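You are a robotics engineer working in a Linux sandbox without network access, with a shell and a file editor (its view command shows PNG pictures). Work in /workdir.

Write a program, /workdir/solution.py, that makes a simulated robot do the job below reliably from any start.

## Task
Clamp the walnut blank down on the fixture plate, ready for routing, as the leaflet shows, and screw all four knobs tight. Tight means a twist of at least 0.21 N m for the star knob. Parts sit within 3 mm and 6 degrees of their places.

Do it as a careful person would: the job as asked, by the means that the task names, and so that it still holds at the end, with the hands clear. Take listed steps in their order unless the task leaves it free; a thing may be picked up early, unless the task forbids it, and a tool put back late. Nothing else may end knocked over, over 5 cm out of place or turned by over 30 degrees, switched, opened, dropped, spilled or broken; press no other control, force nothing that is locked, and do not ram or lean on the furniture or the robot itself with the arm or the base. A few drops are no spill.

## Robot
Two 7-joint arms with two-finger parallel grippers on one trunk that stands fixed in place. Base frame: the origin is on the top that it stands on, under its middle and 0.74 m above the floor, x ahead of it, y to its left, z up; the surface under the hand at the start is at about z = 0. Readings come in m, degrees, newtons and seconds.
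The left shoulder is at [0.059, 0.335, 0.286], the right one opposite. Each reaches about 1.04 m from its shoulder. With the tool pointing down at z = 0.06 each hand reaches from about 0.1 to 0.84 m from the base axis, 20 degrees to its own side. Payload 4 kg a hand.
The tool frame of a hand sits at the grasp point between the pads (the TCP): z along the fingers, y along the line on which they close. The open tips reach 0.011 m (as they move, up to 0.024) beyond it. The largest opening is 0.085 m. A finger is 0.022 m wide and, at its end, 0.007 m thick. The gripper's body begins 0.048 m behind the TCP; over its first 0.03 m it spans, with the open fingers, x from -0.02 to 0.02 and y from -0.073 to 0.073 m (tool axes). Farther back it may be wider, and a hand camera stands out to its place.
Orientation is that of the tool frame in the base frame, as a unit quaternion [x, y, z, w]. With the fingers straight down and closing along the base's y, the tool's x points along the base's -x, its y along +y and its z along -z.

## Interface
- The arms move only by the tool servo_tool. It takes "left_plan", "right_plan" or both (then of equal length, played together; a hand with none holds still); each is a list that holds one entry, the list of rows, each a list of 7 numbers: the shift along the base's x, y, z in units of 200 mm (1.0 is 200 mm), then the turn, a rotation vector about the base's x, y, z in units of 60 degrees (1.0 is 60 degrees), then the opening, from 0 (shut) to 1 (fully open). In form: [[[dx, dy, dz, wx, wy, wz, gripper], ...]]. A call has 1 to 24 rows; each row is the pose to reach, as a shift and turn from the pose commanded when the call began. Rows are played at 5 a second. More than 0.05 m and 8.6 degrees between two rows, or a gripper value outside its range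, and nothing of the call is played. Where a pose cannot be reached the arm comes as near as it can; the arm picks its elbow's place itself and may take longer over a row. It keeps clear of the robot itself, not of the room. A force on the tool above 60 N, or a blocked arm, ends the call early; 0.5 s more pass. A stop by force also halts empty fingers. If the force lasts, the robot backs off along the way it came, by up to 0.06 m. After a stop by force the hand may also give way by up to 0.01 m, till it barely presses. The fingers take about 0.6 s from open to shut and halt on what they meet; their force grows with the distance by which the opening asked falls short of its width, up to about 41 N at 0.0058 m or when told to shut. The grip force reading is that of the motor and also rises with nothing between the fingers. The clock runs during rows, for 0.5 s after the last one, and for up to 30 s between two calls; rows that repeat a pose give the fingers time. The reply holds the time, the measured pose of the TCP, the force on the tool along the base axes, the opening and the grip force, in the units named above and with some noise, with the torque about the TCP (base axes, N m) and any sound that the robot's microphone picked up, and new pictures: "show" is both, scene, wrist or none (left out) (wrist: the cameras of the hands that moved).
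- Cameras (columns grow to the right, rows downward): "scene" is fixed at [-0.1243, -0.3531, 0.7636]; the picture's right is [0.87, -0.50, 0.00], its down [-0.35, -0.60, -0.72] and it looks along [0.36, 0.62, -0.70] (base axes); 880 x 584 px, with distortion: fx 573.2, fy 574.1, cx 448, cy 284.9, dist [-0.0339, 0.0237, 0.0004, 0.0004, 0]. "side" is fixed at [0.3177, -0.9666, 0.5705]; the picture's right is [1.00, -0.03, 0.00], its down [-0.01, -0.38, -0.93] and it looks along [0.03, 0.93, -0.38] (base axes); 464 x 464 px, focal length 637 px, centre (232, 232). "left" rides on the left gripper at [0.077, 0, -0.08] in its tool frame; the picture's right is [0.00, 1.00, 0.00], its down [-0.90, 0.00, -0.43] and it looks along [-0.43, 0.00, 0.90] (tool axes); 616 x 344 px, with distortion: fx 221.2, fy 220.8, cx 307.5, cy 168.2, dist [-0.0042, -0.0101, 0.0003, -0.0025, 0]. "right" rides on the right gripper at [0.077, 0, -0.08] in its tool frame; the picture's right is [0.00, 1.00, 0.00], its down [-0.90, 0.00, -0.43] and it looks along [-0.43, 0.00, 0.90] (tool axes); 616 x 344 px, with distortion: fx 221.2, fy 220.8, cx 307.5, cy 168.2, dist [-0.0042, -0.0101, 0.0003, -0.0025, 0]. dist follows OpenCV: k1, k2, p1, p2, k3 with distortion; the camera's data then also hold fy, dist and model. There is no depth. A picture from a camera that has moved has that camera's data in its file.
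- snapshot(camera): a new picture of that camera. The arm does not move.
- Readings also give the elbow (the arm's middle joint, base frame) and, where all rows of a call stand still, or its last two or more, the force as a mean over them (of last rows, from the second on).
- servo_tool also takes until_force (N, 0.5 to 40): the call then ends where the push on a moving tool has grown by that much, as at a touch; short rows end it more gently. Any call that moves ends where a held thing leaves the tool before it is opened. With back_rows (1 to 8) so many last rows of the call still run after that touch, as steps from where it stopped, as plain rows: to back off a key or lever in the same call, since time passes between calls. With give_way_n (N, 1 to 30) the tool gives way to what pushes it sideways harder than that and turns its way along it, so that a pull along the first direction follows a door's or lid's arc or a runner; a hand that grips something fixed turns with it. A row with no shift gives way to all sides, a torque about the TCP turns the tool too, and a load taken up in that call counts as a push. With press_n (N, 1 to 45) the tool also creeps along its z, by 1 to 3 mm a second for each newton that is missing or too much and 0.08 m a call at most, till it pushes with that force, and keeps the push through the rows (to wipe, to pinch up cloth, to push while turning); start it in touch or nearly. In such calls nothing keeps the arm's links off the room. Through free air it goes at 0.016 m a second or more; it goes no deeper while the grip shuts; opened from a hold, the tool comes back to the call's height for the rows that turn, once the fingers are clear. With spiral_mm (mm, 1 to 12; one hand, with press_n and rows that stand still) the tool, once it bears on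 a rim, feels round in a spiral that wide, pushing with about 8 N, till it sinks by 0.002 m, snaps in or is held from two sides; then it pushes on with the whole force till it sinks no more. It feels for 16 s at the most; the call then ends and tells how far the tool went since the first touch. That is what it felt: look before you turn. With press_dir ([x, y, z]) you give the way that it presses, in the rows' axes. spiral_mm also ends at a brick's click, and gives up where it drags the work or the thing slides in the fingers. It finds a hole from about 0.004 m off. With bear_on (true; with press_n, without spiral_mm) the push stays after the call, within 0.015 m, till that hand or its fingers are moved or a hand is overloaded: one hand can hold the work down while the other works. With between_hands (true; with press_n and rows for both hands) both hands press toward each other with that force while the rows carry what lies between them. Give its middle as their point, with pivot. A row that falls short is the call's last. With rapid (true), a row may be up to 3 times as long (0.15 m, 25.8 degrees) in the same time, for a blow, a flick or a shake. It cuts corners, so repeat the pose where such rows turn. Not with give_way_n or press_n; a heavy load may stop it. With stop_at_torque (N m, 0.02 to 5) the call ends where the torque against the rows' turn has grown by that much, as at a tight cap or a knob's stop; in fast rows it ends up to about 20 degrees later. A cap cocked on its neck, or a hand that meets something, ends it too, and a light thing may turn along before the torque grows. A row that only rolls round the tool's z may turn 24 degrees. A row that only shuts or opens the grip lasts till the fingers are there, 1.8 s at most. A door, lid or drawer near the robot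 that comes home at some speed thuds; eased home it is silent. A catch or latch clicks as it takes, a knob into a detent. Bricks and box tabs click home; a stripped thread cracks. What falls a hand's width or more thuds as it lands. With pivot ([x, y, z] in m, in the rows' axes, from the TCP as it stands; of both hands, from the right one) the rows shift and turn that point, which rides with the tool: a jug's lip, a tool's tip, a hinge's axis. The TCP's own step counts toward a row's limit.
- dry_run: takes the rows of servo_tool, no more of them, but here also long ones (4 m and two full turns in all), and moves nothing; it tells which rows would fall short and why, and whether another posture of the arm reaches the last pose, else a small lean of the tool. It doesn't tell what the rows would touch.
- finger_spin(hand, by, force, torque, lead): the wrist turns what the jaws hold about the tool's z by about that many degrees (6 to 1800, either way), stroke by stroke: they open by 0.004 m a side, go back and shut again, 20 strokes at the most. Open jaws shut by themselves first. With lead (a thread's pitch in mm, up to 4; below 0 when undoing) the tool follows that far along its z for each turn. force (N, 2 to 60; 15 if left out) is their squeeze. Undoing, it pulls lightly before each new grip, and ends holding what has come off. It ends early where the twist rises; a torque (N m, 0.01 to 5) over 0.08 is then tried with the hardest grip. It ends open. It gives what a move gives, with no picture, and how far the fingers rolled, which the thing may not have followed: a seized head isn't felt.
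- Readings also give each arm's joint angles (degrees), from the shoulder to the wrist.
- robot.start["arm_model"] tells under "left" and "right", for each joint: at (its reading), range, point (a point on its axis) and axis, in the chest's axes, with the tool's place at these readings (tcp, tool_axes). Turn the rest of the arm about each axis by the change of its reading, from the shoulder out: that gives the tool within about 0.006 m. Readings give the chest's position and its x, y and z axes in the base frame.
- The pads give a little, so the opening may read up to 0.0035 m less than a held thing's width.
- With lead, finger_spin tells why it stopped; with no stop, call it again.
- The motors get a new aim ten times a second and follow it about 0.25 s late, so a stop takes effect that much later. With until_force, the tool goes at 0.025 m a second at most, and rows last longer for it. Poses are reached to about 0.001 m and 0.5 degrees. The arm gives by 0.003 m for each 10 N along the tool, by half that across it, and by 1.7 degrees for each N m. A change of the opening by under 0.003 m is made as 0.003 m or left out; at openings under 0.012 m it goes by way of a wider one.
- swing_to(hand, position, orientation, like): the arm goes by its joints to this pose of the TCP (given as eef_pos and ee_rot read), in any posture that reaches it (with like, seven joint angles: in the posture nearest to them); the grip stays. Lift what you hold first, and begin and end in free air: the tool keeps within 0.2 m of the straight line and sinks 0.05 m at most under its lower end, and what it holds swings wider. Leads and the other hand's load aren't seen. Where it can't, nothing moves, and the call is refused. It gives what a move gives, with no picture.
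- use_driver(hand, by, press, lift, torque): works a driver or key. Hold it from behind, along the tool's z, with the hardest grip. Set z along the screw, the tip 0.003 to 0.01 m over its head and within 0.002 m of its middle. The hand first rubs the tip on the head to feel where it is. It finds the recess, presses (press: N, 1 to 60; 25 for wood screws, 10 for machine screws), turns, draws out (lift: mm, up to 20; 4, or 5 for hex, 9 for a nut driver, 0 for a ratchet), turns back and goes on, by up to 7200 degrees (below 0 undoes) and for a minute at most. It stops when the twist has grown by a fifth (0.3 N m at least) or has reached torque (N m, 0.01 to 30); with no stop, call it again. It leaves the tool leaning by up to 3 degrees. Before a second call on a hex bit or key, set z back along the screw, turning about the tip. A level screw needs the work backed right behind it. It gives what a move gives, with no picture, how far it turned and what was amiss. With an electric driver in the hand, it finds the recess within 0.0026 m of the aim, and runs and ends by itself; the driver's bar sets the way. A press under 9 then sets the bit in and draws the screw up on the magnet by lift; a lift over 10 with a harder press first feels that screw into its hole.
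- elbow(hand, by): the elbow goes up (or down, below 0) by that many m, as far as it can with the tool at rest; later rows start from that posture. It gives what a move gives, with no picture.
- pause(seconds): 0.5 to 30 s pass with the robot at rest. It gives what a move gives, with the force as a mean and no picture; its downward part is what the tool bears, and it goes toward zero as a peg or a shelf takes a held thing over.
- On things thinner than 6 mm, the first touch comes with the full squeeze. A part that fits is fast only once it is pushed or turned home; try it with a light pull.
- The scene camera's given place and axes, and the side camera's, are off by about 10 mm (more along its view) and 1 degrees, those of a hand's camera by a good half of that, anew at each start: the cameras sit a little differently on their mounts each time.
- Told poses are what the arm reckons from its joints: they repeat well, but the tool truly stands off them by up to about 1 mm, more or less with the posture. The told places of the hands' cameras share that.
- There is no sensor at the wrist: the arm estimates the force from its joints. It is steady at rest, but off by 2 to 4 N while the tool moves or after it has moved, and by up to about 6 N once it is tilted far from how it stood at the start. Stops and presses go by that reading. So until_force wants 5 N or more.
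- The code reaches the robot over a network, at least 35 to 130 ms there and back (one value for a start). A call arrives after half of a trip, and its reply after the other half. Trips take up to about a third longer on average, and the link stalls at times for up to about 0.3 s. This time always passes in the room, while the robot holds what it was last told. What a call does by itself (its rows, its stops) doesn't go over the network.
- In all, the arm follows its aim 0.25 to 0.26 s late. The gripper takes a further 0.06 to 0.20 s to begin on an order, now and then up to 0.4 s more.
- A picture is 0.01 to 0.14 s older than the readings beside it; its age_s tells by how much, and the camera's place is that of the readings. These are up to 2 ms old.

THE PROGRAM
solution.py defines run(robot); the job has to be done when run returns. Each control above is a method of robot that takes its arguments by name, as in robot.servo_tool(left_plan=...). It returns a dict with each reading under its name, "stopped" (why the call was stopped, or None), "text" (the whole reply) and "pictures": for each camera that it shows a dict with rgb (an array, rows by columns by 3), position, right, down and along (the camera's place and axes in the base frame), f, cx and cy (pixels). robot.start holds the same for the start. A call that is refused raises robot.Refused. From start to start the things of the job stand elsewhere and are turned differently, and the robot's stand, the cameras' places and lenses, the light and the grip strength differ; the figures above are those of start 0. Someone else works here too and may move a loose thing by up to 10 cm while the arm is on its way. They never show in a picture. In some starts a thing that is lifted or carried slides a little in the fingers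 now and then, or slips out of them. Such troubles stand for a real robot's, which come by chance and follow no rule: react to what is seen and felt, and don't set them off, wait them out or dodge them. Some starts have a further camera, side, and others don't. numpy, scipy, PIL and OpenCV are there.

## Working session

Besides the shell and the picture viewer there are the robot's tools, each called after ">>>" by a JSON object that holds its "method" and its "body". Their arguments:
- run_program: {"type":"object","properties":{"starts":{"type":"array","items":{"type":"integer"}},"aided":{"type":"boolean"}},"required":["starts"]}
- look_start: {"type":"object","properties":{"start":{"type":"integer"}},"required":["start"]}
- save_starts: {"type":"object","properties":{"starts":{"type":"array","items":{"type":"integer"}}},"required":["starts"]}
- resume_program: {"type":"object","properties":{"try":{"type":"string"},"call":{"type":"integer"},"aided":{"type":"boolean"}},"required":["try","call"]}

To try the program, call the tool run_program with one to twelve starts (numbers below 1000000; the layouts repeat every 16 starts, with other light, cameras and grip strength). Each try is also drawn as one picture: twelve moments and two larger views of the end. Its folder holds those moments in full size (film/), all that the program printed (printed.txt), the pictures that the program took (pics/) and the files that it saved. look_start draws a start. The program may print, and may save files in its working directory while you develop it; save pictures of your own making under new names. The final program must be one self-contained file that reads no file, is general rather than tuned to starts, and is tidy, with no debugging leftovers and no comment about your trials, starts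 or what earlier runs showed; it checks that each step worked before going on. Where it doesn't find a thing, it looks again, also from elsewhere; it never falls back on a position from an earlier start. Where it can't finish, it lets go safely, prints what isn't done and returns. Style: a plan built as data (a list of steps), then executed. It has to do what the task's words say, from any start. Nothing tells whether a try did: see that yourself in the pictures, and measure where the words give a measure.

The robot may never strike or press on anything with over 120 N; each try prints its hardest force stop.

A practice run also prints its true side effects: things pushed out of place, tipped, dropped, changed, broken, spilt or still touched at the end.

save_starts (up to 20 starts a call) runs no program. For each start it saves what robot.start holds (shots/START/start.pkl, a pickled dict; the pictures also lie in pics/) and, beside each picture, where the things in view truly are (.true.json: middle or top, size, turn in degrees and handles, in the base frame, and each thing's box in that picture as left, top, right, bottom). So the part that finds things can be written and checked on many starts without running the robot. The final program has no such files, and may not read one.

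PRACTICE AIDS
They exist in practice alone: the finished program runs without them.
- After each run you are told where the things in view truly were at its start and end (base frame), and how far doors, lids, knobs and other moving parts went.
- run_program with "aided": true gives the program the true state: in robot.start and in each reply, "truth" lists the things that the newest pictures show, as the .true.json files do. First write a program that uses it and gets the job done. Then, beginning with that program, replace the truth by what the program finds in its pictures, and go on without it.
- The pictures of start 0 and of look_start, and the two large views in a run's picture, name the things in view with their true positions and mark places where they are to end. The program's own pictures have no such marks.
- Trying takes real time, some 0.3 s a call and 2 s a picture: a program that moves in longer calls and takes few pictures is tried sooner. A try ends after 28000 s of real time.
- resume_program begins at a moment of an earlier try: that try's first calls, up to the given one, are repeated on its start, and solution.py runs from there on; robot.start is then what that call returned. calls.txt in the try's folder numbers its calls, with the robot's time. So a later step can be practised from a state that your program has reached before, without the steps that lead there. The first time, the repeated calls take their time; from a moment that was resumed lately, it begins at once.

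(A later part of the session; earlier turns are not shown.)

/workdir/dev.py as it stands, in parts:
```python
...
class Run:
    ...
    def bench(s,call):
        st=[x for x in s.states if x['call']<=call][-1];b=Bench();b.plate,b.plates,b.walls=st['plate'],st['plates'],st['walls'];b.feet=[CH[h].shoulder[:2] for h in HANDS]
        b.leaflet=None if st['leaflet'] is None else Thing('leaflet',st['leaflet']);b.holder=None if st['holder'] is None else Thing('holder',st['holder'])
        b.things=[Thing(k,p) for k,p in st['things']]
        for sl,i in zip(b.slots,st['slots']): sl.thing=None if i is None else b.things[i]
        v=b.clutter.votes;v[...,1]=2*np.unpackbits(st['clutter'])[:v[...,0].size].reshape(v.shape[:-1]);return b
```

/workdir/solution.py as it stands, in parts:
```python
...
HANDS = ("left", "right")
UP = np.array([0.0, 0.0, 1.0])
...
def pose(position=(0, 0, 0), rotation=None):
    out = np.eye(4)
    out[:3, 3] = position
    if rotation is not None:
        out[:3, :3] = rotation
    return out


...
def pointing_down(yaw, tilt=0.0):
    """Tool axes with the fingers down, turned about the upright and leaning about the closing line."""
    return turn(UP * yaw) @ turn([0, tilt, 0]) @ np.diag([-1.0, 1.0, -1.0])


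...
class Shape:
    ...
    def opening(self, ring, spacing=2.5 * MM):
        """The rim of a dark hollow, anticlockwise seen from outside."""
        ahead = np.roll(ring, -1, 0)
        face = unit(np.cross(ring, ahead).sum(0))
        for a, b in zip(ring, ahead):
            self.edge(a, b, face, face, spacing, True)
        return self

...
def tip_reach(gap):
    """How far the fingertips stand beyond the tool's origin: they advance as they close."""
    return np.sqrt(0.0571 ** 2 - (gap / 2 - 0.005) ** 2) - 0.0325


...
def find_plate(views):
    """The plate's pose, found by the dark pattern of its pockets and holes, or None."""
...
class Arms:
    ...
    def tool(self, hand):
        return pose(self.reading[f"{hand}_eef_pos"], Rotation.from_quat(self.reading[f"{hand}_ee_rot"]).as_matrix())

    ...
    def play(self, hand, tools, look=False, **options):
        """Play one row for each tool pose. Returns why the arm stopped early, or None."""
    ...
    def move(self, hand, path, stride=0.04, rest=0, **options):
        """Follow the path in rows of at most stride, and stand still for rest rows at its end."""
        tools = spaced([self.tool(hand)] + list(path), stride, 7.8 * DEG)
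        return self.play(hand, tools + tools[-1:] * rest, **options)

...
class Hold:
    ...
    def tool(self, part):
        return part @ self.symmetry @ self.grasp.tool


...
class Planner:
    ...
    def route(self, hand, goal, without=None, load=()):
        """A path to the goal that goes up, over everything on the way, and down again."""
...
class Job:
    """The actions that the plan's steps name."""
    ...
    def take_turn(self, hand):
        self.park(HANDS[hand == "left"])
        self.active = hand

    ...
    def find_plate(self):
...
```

```bash
cd /workdir && cat src/h_planner.py dev.py build.py; ls runs | tail -5; ls runs/010_start1 | head -20
```

```text
# ---------------------------------------------------------------- planning

HOVER = 0.065


def arm_spheres(chain, joints):
    """Centres and radii of spheres that cover an arm and its hand, for rows of joint angles."""
    links, shares = chain.links(joints), np.linspace(0, 1, 7)[1:, None]
    centres = [links[:, None, k] + shares * (links[:, None, k + 1] - links[:, None, k]) for k in range(4)]
    return np.concatenate(centres, 1), np.r_[np.full(23, ARM_RADIUS), 0.115]


@dataclass
class Hold:
    """One way for a hand to hold a part where it rests or is to rest."""
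    hand: str
    grasp: Grasp
    symmetry: np.ndarray
    opening: float

    def tool(self, part):
        return part @ self.symmetry @ self.grasp.tool


@dataclass
class Move:
    thing: Thing
    take: Hold
    leave: Hold
    goal: object        # a Slot, or a pose on the bench
    cost: float


class Planner:
    """Chooses grasps, vantage points and paths that the arms can reach without touching anything."""

    def __init__(self, arms, bench):
        self.arms, self.bench = arms, bench
        self.parks, self.failed = {}, []

    def other_arm(self, hand):
        other = HANDS[hand == "left"]
        chain = self.arms.chains[other]
        joints = chain.solve(self.parks[other])[0] if other in self.parks else self.arms.joints(other)
        centres, radii = arm_spheres(chain, joints)
        return centres[0], radii

    def posture_cost(self, hand, tools, space):
        """Joint angles for the tool poses, and a cost that grows near joint limits, walls and the other arm."""
        chain = self.arms.chains[hand]
        joints, room = chain.solve(tools)
        centres, radii = arm_spheres(chain, joints)
        others, other_radii = self.other_arm(hand)
        apart = np.linalg.norm(centres[:, :, None] - others, axis=3) - other_radii - radii[:, None]
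        apart = np.minimum(apart[:, :-1].min((1, 2)), apart[:, -1, 12:].min(1))
        to_walls = (space.to_walls(centres[:, :18]) - ARM_RADIUS).min(1)
        cost = 4 * ramp(room, 20 * DEG, 0) + 5 * ramp(apart, 0.05, 0.0) + 0.3 * np.abs(joints[:, 6])
        return joints, np.where((room > 2 * DEG) & (apart > 0) & (to_walls > 0.005), cost, np.inf)

    def hold_costs(self, hand, kind, poses, space, symmetries, grasps):
        """For each pose of the part and each grasp: the least cost, and a function that gives that Hold."""
        tools = np.array(poses)[:, None, None] @ np.array(symmetries) @ np.array([g.tool for g in grasps])[:, None]
        costs, openings = np.full(tools.shape[:3], np.inf), np.zeros(tools.shape[:3])
        lean = np.arccos(np.clip(-tools[..., 2, 2], -1, 1))
        widths = np.broadcast_to(np.array([g.width for g in grasps])[:, None], costs.shape)
        lowest = tools[..., 2, 3] + tip_reach(widths) * tools[..., 2, 2] - 0.011 * np.abs(tools[..., 2, 0])
        askew = np.abs(tools[..., 2, 1])
        for width in np.unique(widths):
            chosen = np.flatnonzero((widths == width) & (lean < 52 * DEG) & (lowest > 1.2 * MM) & (askew < 0.5))
            if not len(chosen):
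                continue
            some = tools.reshape(-1, 4, 4)[chosen]
            above = some + pose(UP * HOVER) - np.eye(4)
            cost = np.maximum(*(self.posture_cost(hand, t, space)[1] for t in (some, above))) + 5 * lean.flat[chosen]
            for side, tool in self.failed:
                near = np.linalg.norm(some[:, :3, 3] - tool[:3, 3], axis=1) < 0.015
                cost += 8 * (side == hand) * near * (np.sum(some[:, :3, :3] * tool[:3, :3], (1, 2)) > 2.9)
            chosen, some, cost = (a[np.isfinite(cost)] for a in (chosen, some, cost))
            for play, extra in ((5, 0), (2.5, 2)) if len(chosen) else ():
                opening = min(width + 2 * play * MM, OPEN)
                total = cost + extra + space.cost(some, hand_points(round(width / MM), round(opening / MM)))
                better = total < costs.flat[chosen]
                costs.flat[chosen[better]], openings.flat[chosen[better]] = total[better], opening

        def hold(p, g):
            s = np.argmin(costs[p, g])
            return Hold(hand, grasps[g], symmetries[s], openings[p, g, s])

        return costs.min(2) + [g.cost / 2 for g in grasps], hold

    def next_move(self, kind, active):
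        """The best next move for a part of that kind: to a free slot, or else to a better place on the bench."""
        bench, grasps = self.bench, grasps_of(kind)
        free = [slot for slot in bench.slots if slot.kind == kind and slot.thing is None]
        space, seats, takes, moves = bench.space(), {}, {}, []
        for hand in HANDS:
            poses = [bench.plates[hand] @ slot.pose for slot in free]
            costs, hold = self.hold_costs(hand, kind, poses, space, turns(24) if kind == "knob" else SYMMETRIES[kind], grasps)
            seats[hand] = np.where([g.square or kind != "knob" for g in grasps], costs, np.inf), hold
        for thing in bench.loose(kind):
            around = bench.space(thing)
            for hand in HANDS:
                costs, hold = self.hold_costs(hand, kind, [thing.pose], around, SYMMETRIES[kind], grasps)
                takes[thing, hand] = costs + 2 * (hand != active), hold
                total = takes[thing, hand][0] + seats[hand][0]
                s, g = np.unravel_index(np.argmin(total), total.shape)
                moves.append(Move(thing, hold(0, g), seats[hand][1](s, g), free[s], total[s, g]))
        if min(move.cost for move in moves) > 42:
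            moves += self.detours(kind, takes, seats, space)
        best = min(moves, key=lambda move: move.cost)
        if not np.isfinite(best.cost):
            raise Trouble(f"no hand can bring a {kind} to its place")
        return best

    def detours(self, kind, takes, seats, space):
        """Moves that set a part down on a free spot, from where one or two more bring it to a slot."""
        spots = self.free_spots(space, SHAPES[kind].radius)
        poses = [flat_pose(*spot) @ yaw @ rest for spot in spots for rest in RESTS[kind]
                 for yaw in turns(8 if kind == "strap" else 12)[:8 if kind == "strap" else 6]]
        if not poses:
            return []
        stops = {hand: self.hold_costs(hand, kind, poses, space, SYMMETRIES[kind], grasps_of(kind)) for hand in HANDS}
        onward = np.min([(stops[hand][0] + seats[hand][0].min(0)).min(1) for hand in HANDS], 0)
        further = [(stops[hand][0] + (stops[hand][0] + onward[:, None]).min(0)).min(1) for hand in HANDS]
        onward, moves = np.minimum(onward, np.min(further, 0) + 12), []
        for (thing, hand), (costs, hold) in takes.items():
            total = costs + stops[hand][0] + onward[:, None] + 12
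            p, g = np.unravel_index(np.argmin(total), total.shape)
            moves.append(Move(thing, hold(0, g), stops[hand][1](p, g), poses[p], total[p, g]))
        return moves

    def free_spots(self, space, radius):
        """For each hand alone and for both, the roomiest spots of bench within easy reach."""
        grid = space.GRID
        points = grid.points(0)
        empty = (space.tops.max(2) < 0) & (points[..., 0] > 0.03) & (space.to_walls(points) > 0.08)
        room = cv2.distanceTransform(empty.astype(np.uint8), cv2.DIST_L2, 3) * grid.pitch
        ease = [ramp(np.abs(np.linalg.norm(points[..., :2] - self.arms.chains[hand].shoulder[:2], axis=2) - 0.46), 0.24, 0.12)
                for hand in HANDS]
        near = ramp(np.linalg.norm(points - self.bench.plate[:3, 3], axis=2), 1.5, 0.2)
        spots = []
        for reach in (np.minimum(*ease), *ease):
            value = np.minimum(room, radius + 0.04) * reach * near * (room > radius - 0.005)
            cell = np.unravel_index(np.argmax(value), value.shape)
            if value[cell] > 0 and all(np.linalg.norm(grid.place(cell) - spot) > 0.05 for spot in spots):
                spots.append(grid.place(cell))
        return spots

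    def choose_parks(self):
        """For each hand the pose farthest out to its own side that is clear."""
        space, self.parks, parks = self.bench.space(), {}, {}
        for hand, side in zip(HANDS, (1, -1)):
            foot = self.arms.chains[hand].shoulder[:2]
            tools = np.array([pose((*foot + 0.28 * np.array([np.cos(bearing), np.sin(bearing)]), 0.33),
                                   pointing_down(bearing + np.pi)) for bearing in side * np.arange(0, 71, 10) * DEG])
            clear = space.overlaps(tools, hand_points(85))[2] > 0.03
            parks[hand] = tools[np.flatnonzero(clear).max(initial=0)]
        self.parks = parks

    def vantage(self, hand, spot, distance, earlier=()):
        """A tool pose from which the hand's camera sees the spot, turned otherwise than the earlier ones, and its cost."""
        space, mount, tools, costs = self.bench.space(), self.bench.cameras[hand], [], []
        for yaw, tilt, aside in itertools.product(range(0, 360, 15), (0, 12, 25, 40, 55), (0, -0.4, 0.4)):
            axes = pointing_down(yaw * DEG, tilt * DEG)
            sight = axes @ mount[:3, :3] @ unit(np.array([aside, -0.12, 1]))
            tools.append(pose(spot - distance * sight - axes @ mount[:3, 3], axes))
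            alike = sum(np.exp(4 * (np.sum(axes * tool[:3, :3]) - 3) / 2) for tool in earlier)
            costs.append(14 * (1 + sight[2]) + abs(aside) + 0.02 * tilt + 14 * alike)
        tools = np.array(tools)
        joints, posture = self.posture_cost(hand, tools, space)
        costs = costs + posture + 0.8 * np.abs(joints - self.arms.joints(hand)).max(1)
        costs += 3 * space.cost(tools, np.vstack([hand_points(85), hand_points(85) + UP * 0.03]))
        return tools[np.argmin(costs)], costs.min()

    def route(self, hand, goal, without=None, load=()):
        """A path to the goal that goes up, over everything on the way, and down again."""
        arms, space = self.arms, self.bench.space(without)
        chain, start = arms.chains[hand], arms.tool(hand)
        gaps = {round(arms.gap(hand) / MM), round(max(arms.opening[hand], arms.gap(hand)) / MM)}
        points = np.vstack([hand_points(*sorted(gaps)), np.reshape(load, (-1, 3))])
        first, last = chain.solve([start, goal])[0]
        first[6] = arms.joints(hand)[6] + wrap(first[6] - arms.joints(hand)[6])
        ways = [[first, last]]
        for drawn_in in (np.radians([0, 10, 0, 105, 0, 65, 0]), np.radians([0, -3, 0, 118, 0, 65, 0])):
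            ways.append([first] + [drawn_in + joints * [1, 0, 0, 0, 0, 0, 1] for joints in (first, last)] + [last])
        best = (np.inf, None)
        for way in ways:
            joints = np.vstack([np.linspace(a, b, 2 + int(np.abs(b - a).max() / (1.5 * DEG))) for a, b in zip(way, way[1:])])
            tools = chain.forward(joints)[0]
            tools[:, 2, 3] = np.linspace(start[2, 3], goal[2, 3], len(tools))
            tools[0], tools[-1] = start, goal
            depths, lows, _ = space.overlaps(tools, points)
            along = np.r_[0, np.cumsum(np.linalg.norm(np.diff(tools[:, :2, 3], axis=0), axis=1))]
            close = np.abs(along - along[:, None]) < 0.04
            for layers, penalty in (([4, 6], 0), ([2, 5], 3), ([1], 10)):
                needed = tools[:, 2, 3] + np.maximum(np.maximum(depths[:, layers].max(1), -lows) + 0.022, 0)
                if needed.max() > 0.45:
                    continue
                needed = np.maximum(tools[:, 2, 3], np.where(close & (needed > tools[:, 2, 3]), needed, 0).max(1))
                path = tools.copy()
                path[:, 2, 3] = np.minimum(np.maximum.accumulate(needed), np.maximum.accumulate(needed[::-1])[::-1])
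                walls = space.overlaps(path, points)[2]
                posture = self.posture_cost(hand, path[2:-2:2], space)[1] if len(path) > 4 else np.zeros(1)
                cost = (penalty + posture.max() + 8 * ramp(walls.min(), min(0.03, walls[0], walls[-1]) - MM, -MM)
                        + 10 * path[:, 2, 3].max() + 0.02 * len(path))
                if walls.min() > min(0.003, walls[0] - MM, walls[-1] - MM) and cost < best[0]:
                    best = (cost, list(path) + [goal])
                if cost < np.inf:
                    break
        if best[1] is None:
            self.failed.append((hand, raised(goal, -HOVER)))
            raise Trouble(f"the {hand} arm has no clear way")
        return best[1]
import glob,pickle,time,json,sys
for f in sorted(glob.glob('/workdir/src/[a-y]_*.py')): exec(compile(open(f).read(),f,'exec'))
np.set_printoptions(precision=2,suppress=True,linewidth=160)
def tool_of(e,h): return pose(e[h+'_eef_pos'],Rotation.from_quat(e[h+'_ee_rot']).as_matrix())
_st=pickle.load(open('/workdir/shots/0/start.pkl','rb'));CH={h:Chain(_st['arm_model'][h],np.array(_st['chest position'])) for h in HANDS}
def views_of(e,mounts):
    V=[]
    for h in HANDS:
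        if h in e['pictures']:
            arms=[]
            for g in HANDS:
                L=CH[g].links(np.radians(e[g+'_joint angles']))[0]
                arms+=[rod(L[k],L[k+1],ARM_RADIUS) for k in range(3 if g==h else 4)]
                if g!=h: arms+=[s.at(tool_of(e,g)) for s in finger_solids(0.085)+[PALM]+HOUSINGS[:4]]
            V.append(View(e['pictures'][h],h,tool_of(e,h),e[h+'_finger_gap'],mounts,arms))
    return V
def load(path):
    log=pickle.load(open(path,'rb'));mounts={h:np.zeros(6) for h in HANDS};V=[]
    for e in log: V+=views_of(e,mounts)
    return V,mounts,log
def draw(view,items=(),solids=(),scale=2,gain=1.0,crop=None,size=None):
    im=np.clip(view.rgb[...,::-1]*gain,0,255).astype(np.uint8);o=np.zeros(2)
    if crop is not None:
        c,half=crop;c=np.clip(np.round(c).astype(int),half,view.size-half);o=c-half
        im=im[o[1]:o[1]+2*half,o[0]:o[0]+2*half]
        if size: scale=size/(2*half)
    im=cv2.resize(im,None,fx=scale,fy=scale,interpolation=cv2.INTER_CUBIC)
    f=lambda p:np.round(((p-o)+0.5)*scale-0.5).astype(int)
    for it in items:
        sh=SHAPES[it[0]] if isinstance(it[0],str) else it[0];P=it[1];col=it[2] if len(it)>2 else (0,255,0)
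        ch,_=sh.outline(carry(inverse(P),view.camera[:3,3]));pts=carry(P,sh.points[ch]);pts=pts[view.sees(pts)]
        if len(pts):
            for p in f(view.project(pts)[0]): cv2.circle(im,tuple(map(int,p)),1 if scale>2.5 else 0,col,-1)
    for s in solids:
        cs=s.corners[carry(inverse(view.camera),s.corners)[:,2]>0.005]
        if len(cs)>2: cv2.polylines(im,[cv2.convexHull(f(view.project(cs)[0]).astype(np.int32))],True,(0,255,255),1)
    return im
def grid(ims,cols,out='/workdir/v/a.png'):
    h=max(i.shape[0] for i in ims);w=max(i.shape[1] for i in ims);M=np.zeros((h*((len(ims)+cols-1)//cols),w*cols,3),np.uint8)
    for k,i in enumerate(ims): M[(k//cols)*h:(k//cols)*h+i.shape[0],(k%cols)*w:(k%cols)*w+i.shape[1]]=i if i.ndim==3 else i[...,None]
    cv2.imwrite(out,M)
def truth(s):
    T={}
    for f in glob.glob(f'/workdir/shots/{s%16}/pics/*.true.json'):
        for t in json.load(open(f))['things']: T[(t['name'],tuple(t['centre']))]=t
    out=[]
    for t in T.values():
        k={'strap clamp':'strap','star knob':'knob','heel block':'block','walnut blank':'blank','locating pin':'pin'}.get(t['name'])
        if not k: continue
        P=flat_pose(*t['centre'][:2],0.004 if k=='pin' else 0,(t['yaw']+{'strap':-90,'knob':90}.get(k,0))*DEG)
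        if k=='strap': P=P@flat_pose(0.0065,0)
        out.append((k,P))
    return out
def yaw_of(P): return np.degrees(np.arctan2(P[1,0],P[0,0]))
def note(*a): pass
def trace(*a): pass
PLATES={0:(.37,.22),1:(.32,-.03),2:(.32,-.03),3:(.32,-.03),4:(.32,-.03),5:(.32,-.03),6:(.32,-.03),7:(.32,.07),8:(.32,-.03),9:(.32,.07),10:(.32,-.13),11:(.32,-.03),12:(.32,-.13),13:(.37,.22),14:(.37,.42),15:(.32,-.03)}
class Run:
    def __init__(s,name):
        s.dir=glob.glob(f'/workdir/runs/{name}')[0];s.start,s.trace,s.states=pickle.load(open(s.dir+'/trace.pkl','rb'))
        s.mounts={h:s.states[-1]['mounts'][h].copy() for h in HANDS}
        s.calls=[k+1 for k,r in enumerate(s.trace) if r['pictures']]
    def views(s,k):
        r=dict(s.start if k==0 else s.trace[k-1]);P={}
        n=0 if k==0 else s.calls.index(k)+1
        for h,p in r['pictures'].items():
            if h in HANDS:
                f=s.dir+'/pics/%s_%s.png'%(sorted({x.split('/')[-1].split('_')[0] for x in glob.glob(s.dir+'/pics/*.png')},key=int)[n],h);P[h]=dict(p,rgb=cv2.imread(f)[...,::-1])
        r['pictures']=P;return views_of(r,s.mounts)
    def view(s,k): return s.views(k)[0]
    def bench(s,call):
        st=[x for x in s.states if x['call']<=call][-1];b=Bench();b.plate,b.plates,b.walls=st['plate'],st['plates'],st['walls'];b.feet=[CH[h].shoulder[:2] for h in HANDS]
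        b.leaflet=None if st['leaflet'] is None else Thing('leaflet',st['leaflet']);b.holder=None if st['holder'] is None else Thing('holder',st['holder'])
        b.things=[Thing(k,p) for k,p in st['things']]
        for sl,i in zip(b.slots,st['slots']): sl.thing=None if i is None else b.things[i]
        v=b.clutter.votes;v[...,1]=2*np.unpackbits(st['clutter'])[:v[...,0].size].reshape(v.shape[:-1]);return b
import glob,sys
dev='final' not in sys.argv
s=''.join(open(f).read() for f in sorted(glob.glob('/workdir/src/[a-y]_*.py')))
if dev: s+=open('/workdir/src/z_dev.py').read()
else: s=''.join(l for l in s.splitlines(True) if not l.rstrip().endswith('# DEV'))
compile(s,'solution.py','exec');open('/workdir/solution.py','w').write(s);print(len(s.splitlines()),'lines')
007_start30
009_start1
009_start9
010_start1
010_start9
calls.txt
film
film.png
notes.txt
pics
printed.txt
solution.py
trace.pkl
```

```bash
cd /workdir && cat runs/010_start1/notes.txt | cut -c1-200 | grep -v "vantage\|seen\|sighting" | tail -32; cat > mkprobe.py <<'EOF'
import glob,sys
s=''.join(open(f).read() for f in sorted(glob.glob('/workdir/src/[a-y]_*.py')))
s+=open(sys.argv[1]).read()
s+=open('/workdir/src/z_dev.py').read()
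compile(s,'solution.py','exec');open('/workdir/solution.py','w').write(s)
EOF
cat > p_touch.py <<'EOF'

def run(robot):
    job = Job(robot); arms = job.arms
    job.find_plate()
    for hand in HANDS:
        job.take_turn(hand)
        centre = job.bench.plate[:3, 3]
        yaw = np.arctan2(*(centre - arms.chains[hand].shoulder)[1::-1])
        for gap in (0.0, 0.024, 0.04, 0.084):
            arms.opening[hand] = gap
            top = pose(centre + UP * 0.08, pointing_down(np.pi))
            arms.move(hand, job.planner.route(hand, top) if gap == 0 else [top], rest=4)
            z0 = 0.024 + tip_reach(max(arms.gap(hand), 0))
            at = lambda dz: pose(np.r_[centre[:2], z0 + dz], top[:3, :3])
            arms.move(hand, [at(0.004)], 0.02, rest=3)
            out = []
            for dz in (0.002, 0.001, 0.0, -0.001, -0.002, -0.003, -0.004, -0.005, -0.006):
                arms.play(hand, [at(dz)] * 3)
                out.append("%.1f/%.0f" % ((arms.tool(hand)[2, 3] - z0) * 1000, arms.reading[hand + "_ft_force"][2]))
                if abs(arms.reading[hand + "_ft_force"][2]) > 14: break
            print(hand, "gap %.1f" % (arms.gap(hand) * 1000), *out)
        arms.move(hand, [top], 0.02)
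EOF
python3 mkprobe.py p_touch.py
```

```text
#7   calibrated left [-0.41 -8.85  7.99  0.33 -0.61 -0.14] [320.31 -28.21   0.01] -0.5 0.82
#8   calibrated left [-0.28 -8.66  8.01  0.35 -0.63 -0.18] [320.23 -28.18   0.01] -0.4 0.73
#10   calibrated left [-0.4  -8.43  8.13  0.37 -0.61 -0.24] [320.08 -28.17   0.01] -0.4 0.62
#11   calibrated left [-0.37 -8.47  8.11  0.36 -0.63 -0.16] [320.09 -28.18  -0.01] -0.4 0.53
#14 STEP survey the bench with the right hand 52.2
#16   calibrated right [ 0.12 -1.08 12.79  0.06  0.23  0.05] [317.08 -29.37   0.01] -0.8 6.82
#17   calibrated right [ 2.35 -2.78 12.35 -0.08  0.23 -0.02] [319.44 -29.62   0.01] -0.7 0.92
#18   calibrated right [ 2.31 -2.66 12.33 -0.04  0.27 -0.27] [319.52 -29.56   0.01] -0.5 0.81
#20   calibrated right [ 1.84 -2.71 12.26 -0.04  0.37 -0.43] [319.63 -29.54  -0.03] -0.3 0.55
#24 STEP find the parts 87.8
#24 STEP fit pin 1 of 2 87.8
#24  move pin right [208.81 238.1   28.57] -> [ 0. 84.  6.] cost 0.1 lean [0] 0.01 0.02
#25    holder 0.68 [-4.06 -1.5   0.09] pin 0.62 [ 0.48 -0.08 -0.12]
#27    at grasp [ 0.03 -0.01  0.16  0.22 -0.08  0.05]
#28    gap 12.0 12.0
#28    closed 0.62 0.28 [ 1.35  0.86  0.02  0.01 -0.02 -0.01]
#30    in hand 0.69 0.51 [-1.77 -0.31 -0.32 -0.27  0.28 -0.01]
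#30    plate 0.75 0.68 [ 0.18  0.03 -0.04 -0.06 -0.01  0.11]
#31    above [-0.27  0.3   0.46 -0.03 -0.06  0.17]
#32       call servo_tool stopped in row 10 (right hand): the force on the tool changed by as much as was asked; the commanded pose now lies on the row's line, as far along as the tool got []
#32    down stopped in row 10 (right hand): the force on the tool changed by as much as was asked; the commanded pose now lies on the row's line, as far along as the tool got [ 0.08 -0.05 -3.84  0.16 
#33       call servo_tool stopped in row 4 (right hand): it sank and bears again, or is held from two sides; the commanded pose is now the measured one []
#33    spiral stopped in row 4 (right hand): it sank and bears again, or is held from two sides; the commanded pose is now the measured one [-0.34  1.93 -3.64  1.32  0.87 -0.81] t: 128.1
left_eef_pos: [0.2407, 0.5445, 0.3309]
left_ee_rot: [0.906, 0.423, 0.0, 0.0]
left_ft_force: [-0.1, -2.4, -0.9]
left_mean force: [-0.06, -2.49, -0.9]
left_wrist_torque: [0.2, -0.17, -0.07]
left_finger_gap: 0.0852
left_finger_force: 0.1
left_joint angles: [-72.9, -3.3, -21.0, 105.1, -1.3, 78.
#33  TROUBLE the pin does not go home
```

>>> {"method": "run_program", "body": {"starts": [1]}}

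```text
start 1: the program ran to its end; ended at 128 s after 81 calls; force stops 0; side effects: none; picture: runs/011_start1/film.png
truly, at the start (base frame, m): locating pin middle [0.21, 0.286, 0.029], turned -90.0 degrees; locating pin middle [0.21, 0.234, 0.029], turned -90.0 degrees; walnut blank middle [0.343, 0.337, 0.01], turned 18.0 degrees; heel block middle [0.072, 0.055, 0.017], turned -160.0 degrees; strap clamp middle [0.23, -0.238, 0.006], turned -58.0 degrees; heel block middle [0.07, 0.112, 0.017], turned 33.0 degrees; strap clamp middle [0.114, -0.176, 0.006], turned 39.0 degrees; heel block middle [0.515, 0.257, 0.017], turned -157.0 degrees; strap clamp middle [0.113, -0.03, 0.006], turned 74.0 degrees; heel block middle [0.185, 0.144, 0.017], turned -87.0 degrees; strap clamp middle [0.357, -0.196, 0.006], turned -102.0 degrees; star knob middle [0.382, -0.349, 0.014], turned -79.0 degrees; star knob middle [0.202, -0.344, 0.014], turned 43.0 degrees; star knob middle [0.296, -0.342, 0.014], turned 47.0 degrees; star knob middle [0.563, -0.296, 0.014], turned 77.0 degrees; fixture leaflet middle [0.548, 0.002, 0.133], turned -88.0 degrees
truly, at the end (base frame, m): locating pin middle [0.21, 0.286, 0.029], turned -90.0 degrees; locating pin middle [0.21, 0.234, 0.029], turned -90.0 degrees; walnut blank middle [0.343, 0.337, 0.01], turned 18.0 degrees; heel block middle [0.072, 0.055, 0.017], turned -160.0 degrees; strap clamp middle [0.23, -0.238, 0.006], turned -58.0 degrees; heel block middle [0.07, 0.112, 0.017], turned 33.0 degrees; strap clamp middle [0.114, -0.176, 0.006], turned 39.0 degrees; heel block middle [0.515, 0.257, 0.017], turned -157.0 degrees; strap clamp middle [0.113, -0.03, 0.006], turned 74.0 degrees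; heel block middle [0.185, 0.144, 0.017], turned -87.0 degrees; strap clamp middle [0.357, -0.196, 0.006], turned -102.0 degrees; star knob middle [0.382, -0.349, 0.014], turned -79.0 degrees; star knob middle [0.202, -0.344, 0.014], turned 43.0 degrees; star knob middle [0.296, -0.342, 0.014], turned 47.0 degrees; star knob middle [0.563, -0.296, 0.014], turned 77.0 degrees; fixture leaflet middle [0.548, 0.002, 0.133], turned -88.0 degrees
left gap 0.0 2.2/-0 1.0/-1 0.3/1 -0.3/2 -0.3/5 -0.3/12 -0.3/22
left gap 24.8 1.9/0 1.2/0 0.0/-0 -0.1/4 0.0/8 -0.1/14 -0.2/22
left gap 39.6 1.9/0 0.6/1 0.7/0 0.0/4 0.0/7 -0.1/13 0.1/21
left gap 85.0 1.7/-1 0.9/1 0.6/2 0.2/4 0.0/7 0.9/3 0.6/11 -0.8/21
right gap 0.0 1.9/-0 0.7/-0 -0.3/-0 -0.3/0 -0.4/5 -0.5/12 -0.5/20
right gap 24.4 2.0/-0 0.8/-1 -0.1/-2 -0.2/1 -0.2/4 -0.2/10 -0.2/20
right gap 39.6 1.2/-0 1.4/-0 0.2/0 -0.1/2 -0.2/8 -0.3/12 -0.1/23
right gap 85.0 2.3/-0 0.7/-0 0.4/1 0.1/4 0.2/9 -0.2/15
real 129 cpu 2 sim 128
```

```bash
cd /workdir && python3 build.py
```

```text
1692 lines
```

>>> {"method": "run_program", "body": {"starts": [1,3]}}

```text
start 1: the program ran to its end; ended at 449 s after 164 calls; force stops 4, the hardest at 60 N; side effects: fx knob3 is still touched; picture: runs/012_start1/film.png
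truly, at the start (base frame, m): locating pin middle [0.21, 0.286, 0.029], turned -90.0 degrees; locating pin middle [0.21, 0.234, 0.029], turned -90.0 degrees; walnut blank middle [0.343, 0.337, 0.01], turned 18.0 degrees; heel block middle [0.072, 0.055, 0.017], turned -160.0 degrees; strap clamp middle [0.23, -0.238, 0.006], turned -58.0 degrees; heel block middle [0.07, 0.112, 0.017], turned 33.0 degrees; strap clamp middle [0.114, -0.176, 0.006], turned 39.0 degrees; heel block middle [0.515, 0.257, 0.017], turned -157.0 degrees; strap clamp middle [0.113, -0.03, 0.006], turned 74.0 degrees; heel block middle [0.185, 0.144, 0.017], turned -87.0 degrees; strap clamp middle [0.357, -0.196, 0.006], turned -102.0 degrees; star knob middle [0.382, -0.349, 0.014], turned -79.0 degrees; star knob middle [0.202, -0.344, 0.014], turned 43.0 degrees; star knob middle [0.296, -0.342, 0.014], turned 47.0 degrees; star knob middle [0.563, -0.296, 0.014], turned 77.0 degrees; fixture leaflet middle [0.548, 0.002, 0.133], turned -88.0 degrees
truly, at the end (base frame, m): locating pin middle [0.32, -0.114, 0.035], turned -110.0 degrees; locating pin middle [0.321, 0.054, 0.035], turned -111.0 degrees; walnut blank middle [0.321, -0.031, 0.034], turned -90.0 degrees; heel block middle [0.24, -0.074, 0.034], turned 90.0 degrees; strap clamp middle [0.374, 0.016, 0.049], turned -91.0 degrees; heel block middle [0.4, -0.075, 0.034], turned 91.0 degrees; strap clamp middle [0.267, -0.074, 0.049], turned 89.0 degrees; heel block middle [0.24, 0.016, 0.034], turned 90.0 degrees; strap clamp middle [0.266, 0.016, 0.049], turned 90.0 degrees; heel block middle [0.4, 0.015, 0.034], turned 90.0 degrees; strap clamp middle [0.374, -0.074, 0.049], turned -91.0 degrees; star knob middle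 [0.382, -0.349, 0.014], turned -79.0 degrees; star knob middle [0.202, -0.344, 0.014], turned 43.0 degrees; star knob middle [0.296, -0.342, 0.014], turned 47.0 degrees; star knob middle [0.532, -0.289, 0.148], turned 76.0 degrees; steel liner middle [0.4, -0.478, 0.064], turned -90.0 degrees
Stopped: the right arm was stopped: stopped in row 7 (right hand): the force on the tool passed its limit at 60 N (the readings are from after the stop); the commanded pose is now the measured one. Not done: fit knob 1 of 4, fit knob 2 of 4, fit knob 3 of 4, fit knob 4 of 4, take the hands away.
real 539 cpu 64 sim 449

start 3: the program ran to its end; ended at 155 s after 50 calls; force stops 0; side effects: none; picture: runs/012_start3/film.png
truly, at the start (base frame, m): locating pin middle [0.21, 0.286, 0.029], turned -90.0 degrees; locating pin middle [0.21, 0.234, 0.029], turned -90.0 degrees; walnut blank middle [0.421, 0.349, 0.01], turned 10.0 degrees; heel block middle [0.087, 0.102, 0.017], turned 28.0 degrees; strap clamp middle [0.21, -0.208, 0.006], turned 50.0 degrees; heel block middle [0.277, 0.219, 0.017], turned -172.0 degrees; strap clamp middle [0.182, -0.099, 0.006], turned 17.0 degrees; heel block middle [0.185, 0.411, 0.017], turned -60.0 degrees; strap clamp middle [0.111, -0.165, 0.006], turned -166.0 degrees; heel block middle [0.403, 0.196, 0.017], turned -132.0 degrees; strap clamp middle [0.39, -0.381, 0.006], turned 148.0 degrees; star knob middle [0.325, -0.245, 0.014], turned 4.0 degrees; star knob middle [0.109, -0.259, 0.014], turned 173.0 degrees; star knob middle [0.261, -0.294, 0.014], turned -79.0 degrees; star knob middle [0.41, -0.274, 0.014], turned -95.0 degrees; fixture leaflet middle [0.579, -0.067, 0.133], turned -90.0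 degrees
truly, at the end (base frame, m): locating pin middle [0.32, -0.114, 0.035], turned -121.0 degrees; locating pin middle [0.32, 0.054, 0.035], turned -112.0 degrees; walnut blank middle [0.429, 0.314, 0.01], turned -3.0 degrees; heel block middle [0.087, 0.102, 0.017], turned 28.0 degrees; strap clamp middle [0.21, -0.208, 0.006], turned 50.0 degrees; heel block middle [0.277, 0.219, 0.017], turned -172.0 degrees; strap clamp middle [0.182, -0.099, 0.006], turned 17.0 degrees; heel block middle [0.185, 0.411, 0.017], turned -60.0 degrees; strap clamp middle [0.111, -0.165, 0.006], turned -166.0 degrees; heel block middle [0.403, 0.196, 0.017], turned -132.0 degrees; strap clamp middle [0.39, -0.381, 0.006], turned 148.0 degrees; star knob middle [0.325, -0.245, 0.014], turned 4.0 degrees; star knob middle [0.109, -0.259, 0.014], turned 173.0 degrees; star knob middle [0.261, -0.294, 0.014], turned -79.0 degrees; star knob middle [0.41, -0.274, 0.014], turned -95.0 degrees; pale stave middle [0.213, -0.595, 0.067], turned -180.0 degrees
Stopped: the left arm was stopped: stopped in row 5 (left hand): the held thing left the tool; the commanded pose is now the measured one. Not done: fit blank 1 of 1, fit block 1 of 4, fit block 2 of 4, fit block 3 of 4, fit block 4 of 4, fit strap 1 of 4, fit strap 2 of 4, fit strap 3 of 4, fit strap 4 of 4, fit knob 1 of 4, fit knob 2 of 4, fit knob 3 of 4, fit knob 4 of 4, take the hands away.
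real 172 cpu 26 sim 155
```

```bash
cd /workdir && cat > notes.sh <<'EOF'
#!/bin/bash
# notes.sh run [from-call]
cat runs/$1/notes.txt | grep "^#" | grep -v "vantage\|  seen\|sighting\|calibrated" | sed 's/; the commanded pose.*\] *\[/ [/; s/stopped in row [0-9]* ([a-z]* hand): //; s/the force on the tool changed by as much as was asked/touch/; s/  */ /g; s/\[ /[/g' | grep -v "call servo_tool touch" | awk -v f=${2:-0} '{n=substr($1,2)+0; if(n>=f) print}' | cut -c1-190
EOF
chmod +x notes.sh; ./notes.sh 012_start1 33; echo; ./notes.sh 012_start3 42
```

```text
#33 above [0.38 -0.04 0.5 -0.23 0.14 0.04]
#34 down None [0.38 0.52 0.1 0.17 0.06 0.04] [0.8, 0.8, 0.4]
#36 placed 0.75 0.72 [0.26 0.54 -0.42 0.94 -0.7 -0. ]
#36 STEP fit pin 2 of 2 128.5
#36 move pin right [209.09 288.21 28.71] -> [0. -84. 10.] cost 1.9 lean [0] 0.01 0.02
#37 holder 0.76 [-0.15 0.18 -0.23] pin 0.62 [0.25 -0.37 -0.09]
#39 at grasp [0.6 0.92 -0.4 0.18 0.49 -0.11]
#40 gap 12.0 12.0
#40 closed 0.56 0.43 [0.84 0.03 0.01 -0.01 -0.02 0.06]
#42 in hand 0.73 0.68 [-1.36 -1.08 0.4 0.47 0.32 0.01]
#42 plate 0.86 0.50 [0.02 -0.04 0.21 -0.09 -0.02 -0.05]
#43 above [1.17 0.87 -0.55 0.31 0.05 0.19]
#44 down None [-0.33 -0.05 1.03 -0.35 0.15 0.19] [3.2, -1.2, 1.7]
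#46 placed 0.71 0.72 [-0.05 1.06 0.08 0.71 0.28 0.06]
#46 STEP fit blank 1 of 1 147.7
#46 move blank right [342.39 341.18 8.1 ] -> [0. 0. 24.] cost 5.2 lean [15] 0.06 0.07
#47 refit blank 0.7 [3.19 -2.43 0.73] 0.4
#49 at grasp [1.01 0.17 -0.19 -0.15 0.03 -0.12]
#50 gap 56.0 56.0
#50 closed 0.58 0.76 [-1.38 -0.97 0.9 0.08 0.14 0.16]
#52 in hand 0.66 0.78 [0.15 -0.02 -0.42 0.29 -0. -0.09]
#52 plate 0.80 0.57 [-0.01 -0.17 0.16 0. -0.02 -0.03]
#53 above [-0.29 0.43 0.29 0.02 -0.27 0.19]
#54 down touch [2.5, 0.3, -1.5]
#55 call servo_tool it sank and bears again, or is held from two sides; the commanded pose is now the measured one []
#55 spiral it sank and bears again, or is held from two sides; the commanded pose is now the measured one [-3.75 0.84 2.06 0.09 -0.02 0.1 ] t: 177.6
#57 placed 0.62 0.73 [-0.64 -0.73 0.04 -0.17 0.28 -0.28]
#57 STEP fit block 1 of 4 180.1
#57 move block right [185.42 145.73 15.36] -> [80. 45. 17.] cost 1.1 lean [0] 0.04 0.05
#58 refit block 0.83 [-0.75 -1.24 0.04] -0.1
#60 at grasp [-0.57 0.16 0.1 0.12 -0.06 0.05]
#61 gap 40.0 40.0
#61 closed 0.77 0.69 [1.24 0.68 -0.19 0.02 0.39 -0.26]
#64 in hand 0.68 0.70 [0.51 0.53 -0.69 0.06 -1.16 0.03]
#64 plate 0.94 0.35 [-0.16 0.3 -0.02 0. 0.08 0.03]
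#65 above [-0.72 -0.09 -0.57 -0.12 0.25 -0.38]
#66 down None [-0.82 0.21 1.33 -0.01 -0.2 0.08] [4.0, -0.7, 0.4]
#68 placed 0.80 0.82 [0.72 0.61 -1.09 0.88 0.05 -0.29]
#68 STEP fit block 2 of 4 204.0
#68 move block right [74.21 55.61 17.46] -> [-80. -45. 17.] cost 8.8 lean [15] 0.04 0.05
#69 refit block 0.63 [-1.55 0.03 -0.7 ] 0.3
#71 at grasp [-4.68 0.21 -18.01 -0.08 0.4 0.01]
#72 TROUBLE the fingers did not get round the block
#72 move block left [514.34 258.35 16.33] -> [-80. 45. 17.] cost 11.2 lean [30] 0.04 0.05
#75 refit block 0.74 [0.73 0.99 0.27] -0.1
#77 at grasp [-0.99 0.15 -0.38 0.21 0.02 0.3 ]
#78 gap 40.0 40.0
#78 closed 0.76 0.72 [1.73 -0.96 -0.65 -0.71 -0.07 -1.36]
#80 in hand 0.52 0.79 [3.62 -0.46 -5.25 -0.18 0.78 0.22]
#80 plate 0.79 0.39 [-1.22 0.47 0.74 0.06 0.25 -0.19]
#81 above [0.48 0.3 0.6 0.08 -0.2 0.1 ]
#82 down touch [-0.5, -0.5, 1.8]
#83 call servo_tool it sank and bears again, or is held from two sides; the commanded pose is now the measured one []
#83 spiral it sank and bears again, or is held from two sides; the commanded pose is now the measured one [1.96 0.68 -1.06 -0.27 -0.34 -0.76] t: 246.1
#85 placed 0.80 0.78 [0.29 1.46 -0.52 0.33 -0.07 -0.26]
#85 STEP fit block 3 of 4 248.7
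#85 move block right [72.66 55.64 16.76] -> [-80. -45. 17.] cost 18.0 lean [30] 0.04 0.05
#88 refit block 0.6 [-0.08 -0.07 0.16] 0.1
#90 at grasp [0.29 0.14 -0.41 -0.03 -0.3 0.11]
#91 gap 40.0 40.0
#91 closed 0.75 0.79 [0.15 -0.54 -0.32 -0.02 0.31 -0. ]
#95 in hand 0.60 0.79 [0.22 0.38 0.74 -0.04 -0.15 0.12]
#95 plate 0.79 0.36 [-0.58 -0.05 -0.13 -0.03 -0.04 -0.02]
#96 above [-0.68 -0.77 0.3 -0.04 0.02 -0.29]
#97 down None [-0.25 0.13 -0.26 -0.35 0.13 -0.01] [2.1, 1.8, 2.4]
#99 placed 0.73 0.81 [0.13 -0.36 -1.43 -0.83 1.43 -0.71]
#99 STEP fit block 4 of 4 289.1
#99 move block right [69.58 112.27 16.33] -> [80. -45. 17.] cost 29.5 lean [0] 0.04 0.05
#100 refit block 0.76 [0.92 -0.2 -0.76] -0.1
#102 at grasp [-0.09 0.31 -0.54 0.1 -0.1 0.02]
#103 gap 40.0 40.0
#103 closed 0.81 0.7 [0.84 0.4 -0.4 0.05 0.07 -0.23]
#105 in hand 0.62 0.77 [0.4 0.88 -0.41 -0.22 -1.68 0.06]
#105 plate 0.78 0.24 [0.13 -0.11 -0.65 0.03 0. -0.12]
#106 above [0.92 -0.48 -1.02 -0.01 -0.32 -0.49]
#107 down touch [0.0, -0.4, 1.0]
#108 call servo_tool it sank and bears again, or is held from two sides; the commanded pose is now the measured one []
#108 spiral it sank and bears again, or is held from two sides; the commanded pose is now the measured one [0.22 -1.38 1.08 -0.35 -0.66 -1.29] t: 313.7
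#110 placed 0.80 0.82 [-0.6 -0.01 -1.2 0.82 0.02 0.98]
#110 STEP fit strap 1 of 4 316.3
#110 move strap left [114.49 -175.85 5.45] -> [-48. -45. 43.] cost 4.7 lean [0] 0.02 0.03
#114 refit strap 0.79 [-1.33 2.19 -0.93] -0.4
#116 at grasp [-0.1 0.3 0.28 0.02 -0.22 -0.04]
#117 gap 24.0 24.0
#117 closed 0.69 0.78 [0.43 -0.16 0.65 -0.02 0.34 -0.76]
#119 in hand 0.70 0.83 [1.74 -1.47 -1.51 -0.18 0.07 -0.04]
#119 plate 0.77 0.33 [-0.07 -0.81 0.33 0.01 0.01 -0.05]
#120 above [-0.94 -0.2 0.29 -0.33 0.16 -0.02]
#121 down None [-0.23 0.79 1.39 0.35 -0.18 0.09] [-0.8, -6.0, 1.4]
#123 placed 0.88 0.85 [0.48 0.97 -1.58 0.19 0.49 -1.06]
#123 STEP fit strap 2 of 4 348.6
#123 move strap left [229.52 -238.57 4.61] -> [48. 45. 43.] cost 4.4 lean [0] 0.02 0.03
#124 refit strap 0.92 [-0.22 1.73 -0.22] -0.1
#126 at grasp [0.41 -0.04 -0.04 0.01 -0.03 0.12]
#127 gap 24.0 24.0
#127 closed 0.82 0.83 [-0.11 1.74 0.77 0.01 0.14 -1.65]
#129 in hand 0.80 0.83 [-1. -1.51 -0.22 -0.26 -1.35 0.97]
#129 plate 0.72 0.59 [0.9 -0.55 0.15 0.11 0.05 0.05]
#130 above [-0.33 0. 0.48 -0.11 -0.14 -0.25]
#131 down None [-0.62 0.61 1.28 -0.22 -0.25 0.32] [-1.7, -5.1, 0.9]
#133 placed 0.90 0.93 [1.45 -1.04 -1.28 -0.41 -0.99 -1.47]
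#133 STEP fit strap 3 of 4 366.6
#133 move strap left [356.64 -195.51 5.03] -> [48. -45. 43.] cost 4.9 lean [0] 0.02 0.03
#134 refit strap 0.85 [-0.67 1.69 -0.05] -0.9
#136 at grasp [-0.03 0.01 0.16 -0.27 0.17 0.15]
#137 gap 24.0 24.0
#137 closed 0.83 0.82 [0.08 1.09 0.21 -0.02 0.34 -1.65]
#139 in hand 0.76 0.83 [0.18 -1.04 -0.15 -0.33 -1.12 0.59]
#139 plate 0.76 0.60 [-0.12 -0.56 -0.04 0.03 0.02 -0.02]
#140 above [0.32 0.81 -0.3 0.01 0.12 -0.14]
#141 down touch [0.6, -1.8, 1.4]
#142 call servo_tool it sank and bears again, or is held from two sides; the commanded pose is now the measured one []
#142 spiral it sank and bears again, or is held from two sides; the commanded pose is now the measured one [-1.9 0.63 1.18 -0.45 0.01 0.43] t: 385.6
#144 placed 0.90 0.94 [1.05 -0.96 -0.52 -0.22 -0.53 -1.31]
#144 STEP fit strap 4 of 4 388.4
#144 move strap left [111.84 -29.26 5.67] -> [-48. 45. 43.] cost 34.0 lean [15] 0.02 0.03
#145 refit strap 0.9 [-0.46 0.99 -0.89] -0.7
#147 at grasp [0.21 0.26 0.35 0.05 0.17 0.05]
#148 gap 24.0 24.0
#148 closed 0.74 0.83 [1.06 1.1 0.24 -0.16 0.15 -0.72]
#150 in hand 0.87 0.80 [-0.55 -1.47 -0.9 0.27 0.25 0.64]
#150 plate 0.77 0.24 [-1.14 -1.22 0.46 -0.15 0.02 0.01]
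#151 above [-0.08 0.2 -0.6 -0.05 -0.04 0.22]
#152 down None [0.13 -0.09 1. -0.13 -0.04 -0.35] [-0.5, -3.1, 0.4]
#154 placed 0.90 0.81 [-0.75 1.44 -1.23 0.13 0.53 -0.34]
#154 STEP fit knob 1 of 4 407.1
#154 move knob right [562.23 -295.57 13.65] -> [-48. 45. 55.] cost 3.1 lean [0] 0.03 0.04
#156 call servo_tool the force on the tool passed its limit at 60 N (the readings are from after the stop); the commanded pose is now the measured one []
#156 TROUBLE the right arm was stopped: the force on the tool passed its limit at 60 N (the readings are from after the stop); the commanded pose is now the measured one
#156 move knob right [562.23 -295.57 13.65] -> [-48. 45. 55.] cost 1.1 lean [0] 0.03 0.04
#157 call servo_tool the force on the tool passed its limit at 60 N (the readings are from after the stop); the commanded pose is now the measured one []
#157 TROUBLE the right arm was stopped: the force on the tool passed its limit at 60 N (the readings are from after the stop); the commanded pose is now the measured one
#157 move knob right [562.23 -295.57 13.65] -> [-48. 45. 55.] cost 1.1 lean [0] 0.03 0.04
#158 call servo_tool the force on the tool passed its limit at 60 N (the readings are from after the stop); the commanded pose is now the measured one []
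#158 TROUBLE the right arm was stopped: the force on the tool passed its limit at 60 N (the readings are from after the stop); the commanded pose is now the measured one
#158 move knob right [562.23 -295.57 13.65] -> [-48. 45. 55.] cost 1.1 lean [0] 0.03 0.04
#159 refit knob 0.87 [-0.58 -0.57 -0.4 ] 0.9
#161 at grasp [-0.55 0.07 -0.03 0.09 -0.11 -0.18]
#162 gap 29.6 30.0
#162 closed 0.62 0.65 [-0.04 0.58 0.45 -0.04 0.08 -0.06]
#164 call servo_tool the force on the tool passed its limit at 60 N (the readings are from after the stop); the commanded pose is now the measured one []
#164 TROUBLE the right arm was stopped: the force on the tool passed its limit at 60 N (the readings are from after the stop); the commanded pose is now the measured one

#43 placed 0.73 0.72 [0.18 0.63 -0.99 0.78 -0.53 -0.02]
#43 STEP fit blank 1 of 1 137.8
#43 move blank left [420.19 350.71 7.79] -> [0. 0. 24.] cost 5.1 lean [0] 0.06 0.07
#45 refit blank 0.81 [-0.26 -0.83 0.71] -0.2
#47 at grasp [-0.07 -0.32 0.46 -0.27 -0.07 0.21]
#48 gap 56.1 56.0
#48 closed 0.65 0.84 [0.02 1.2 0.64 -0.02 -0.01 -0.4 ]
#50 call servo_tool the held thing left the tool; the commanded pose is now the measured one []
#50 TROUBLE the left arm was stopped: the held thing left the tool; the commanded pose is now the measured one
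```

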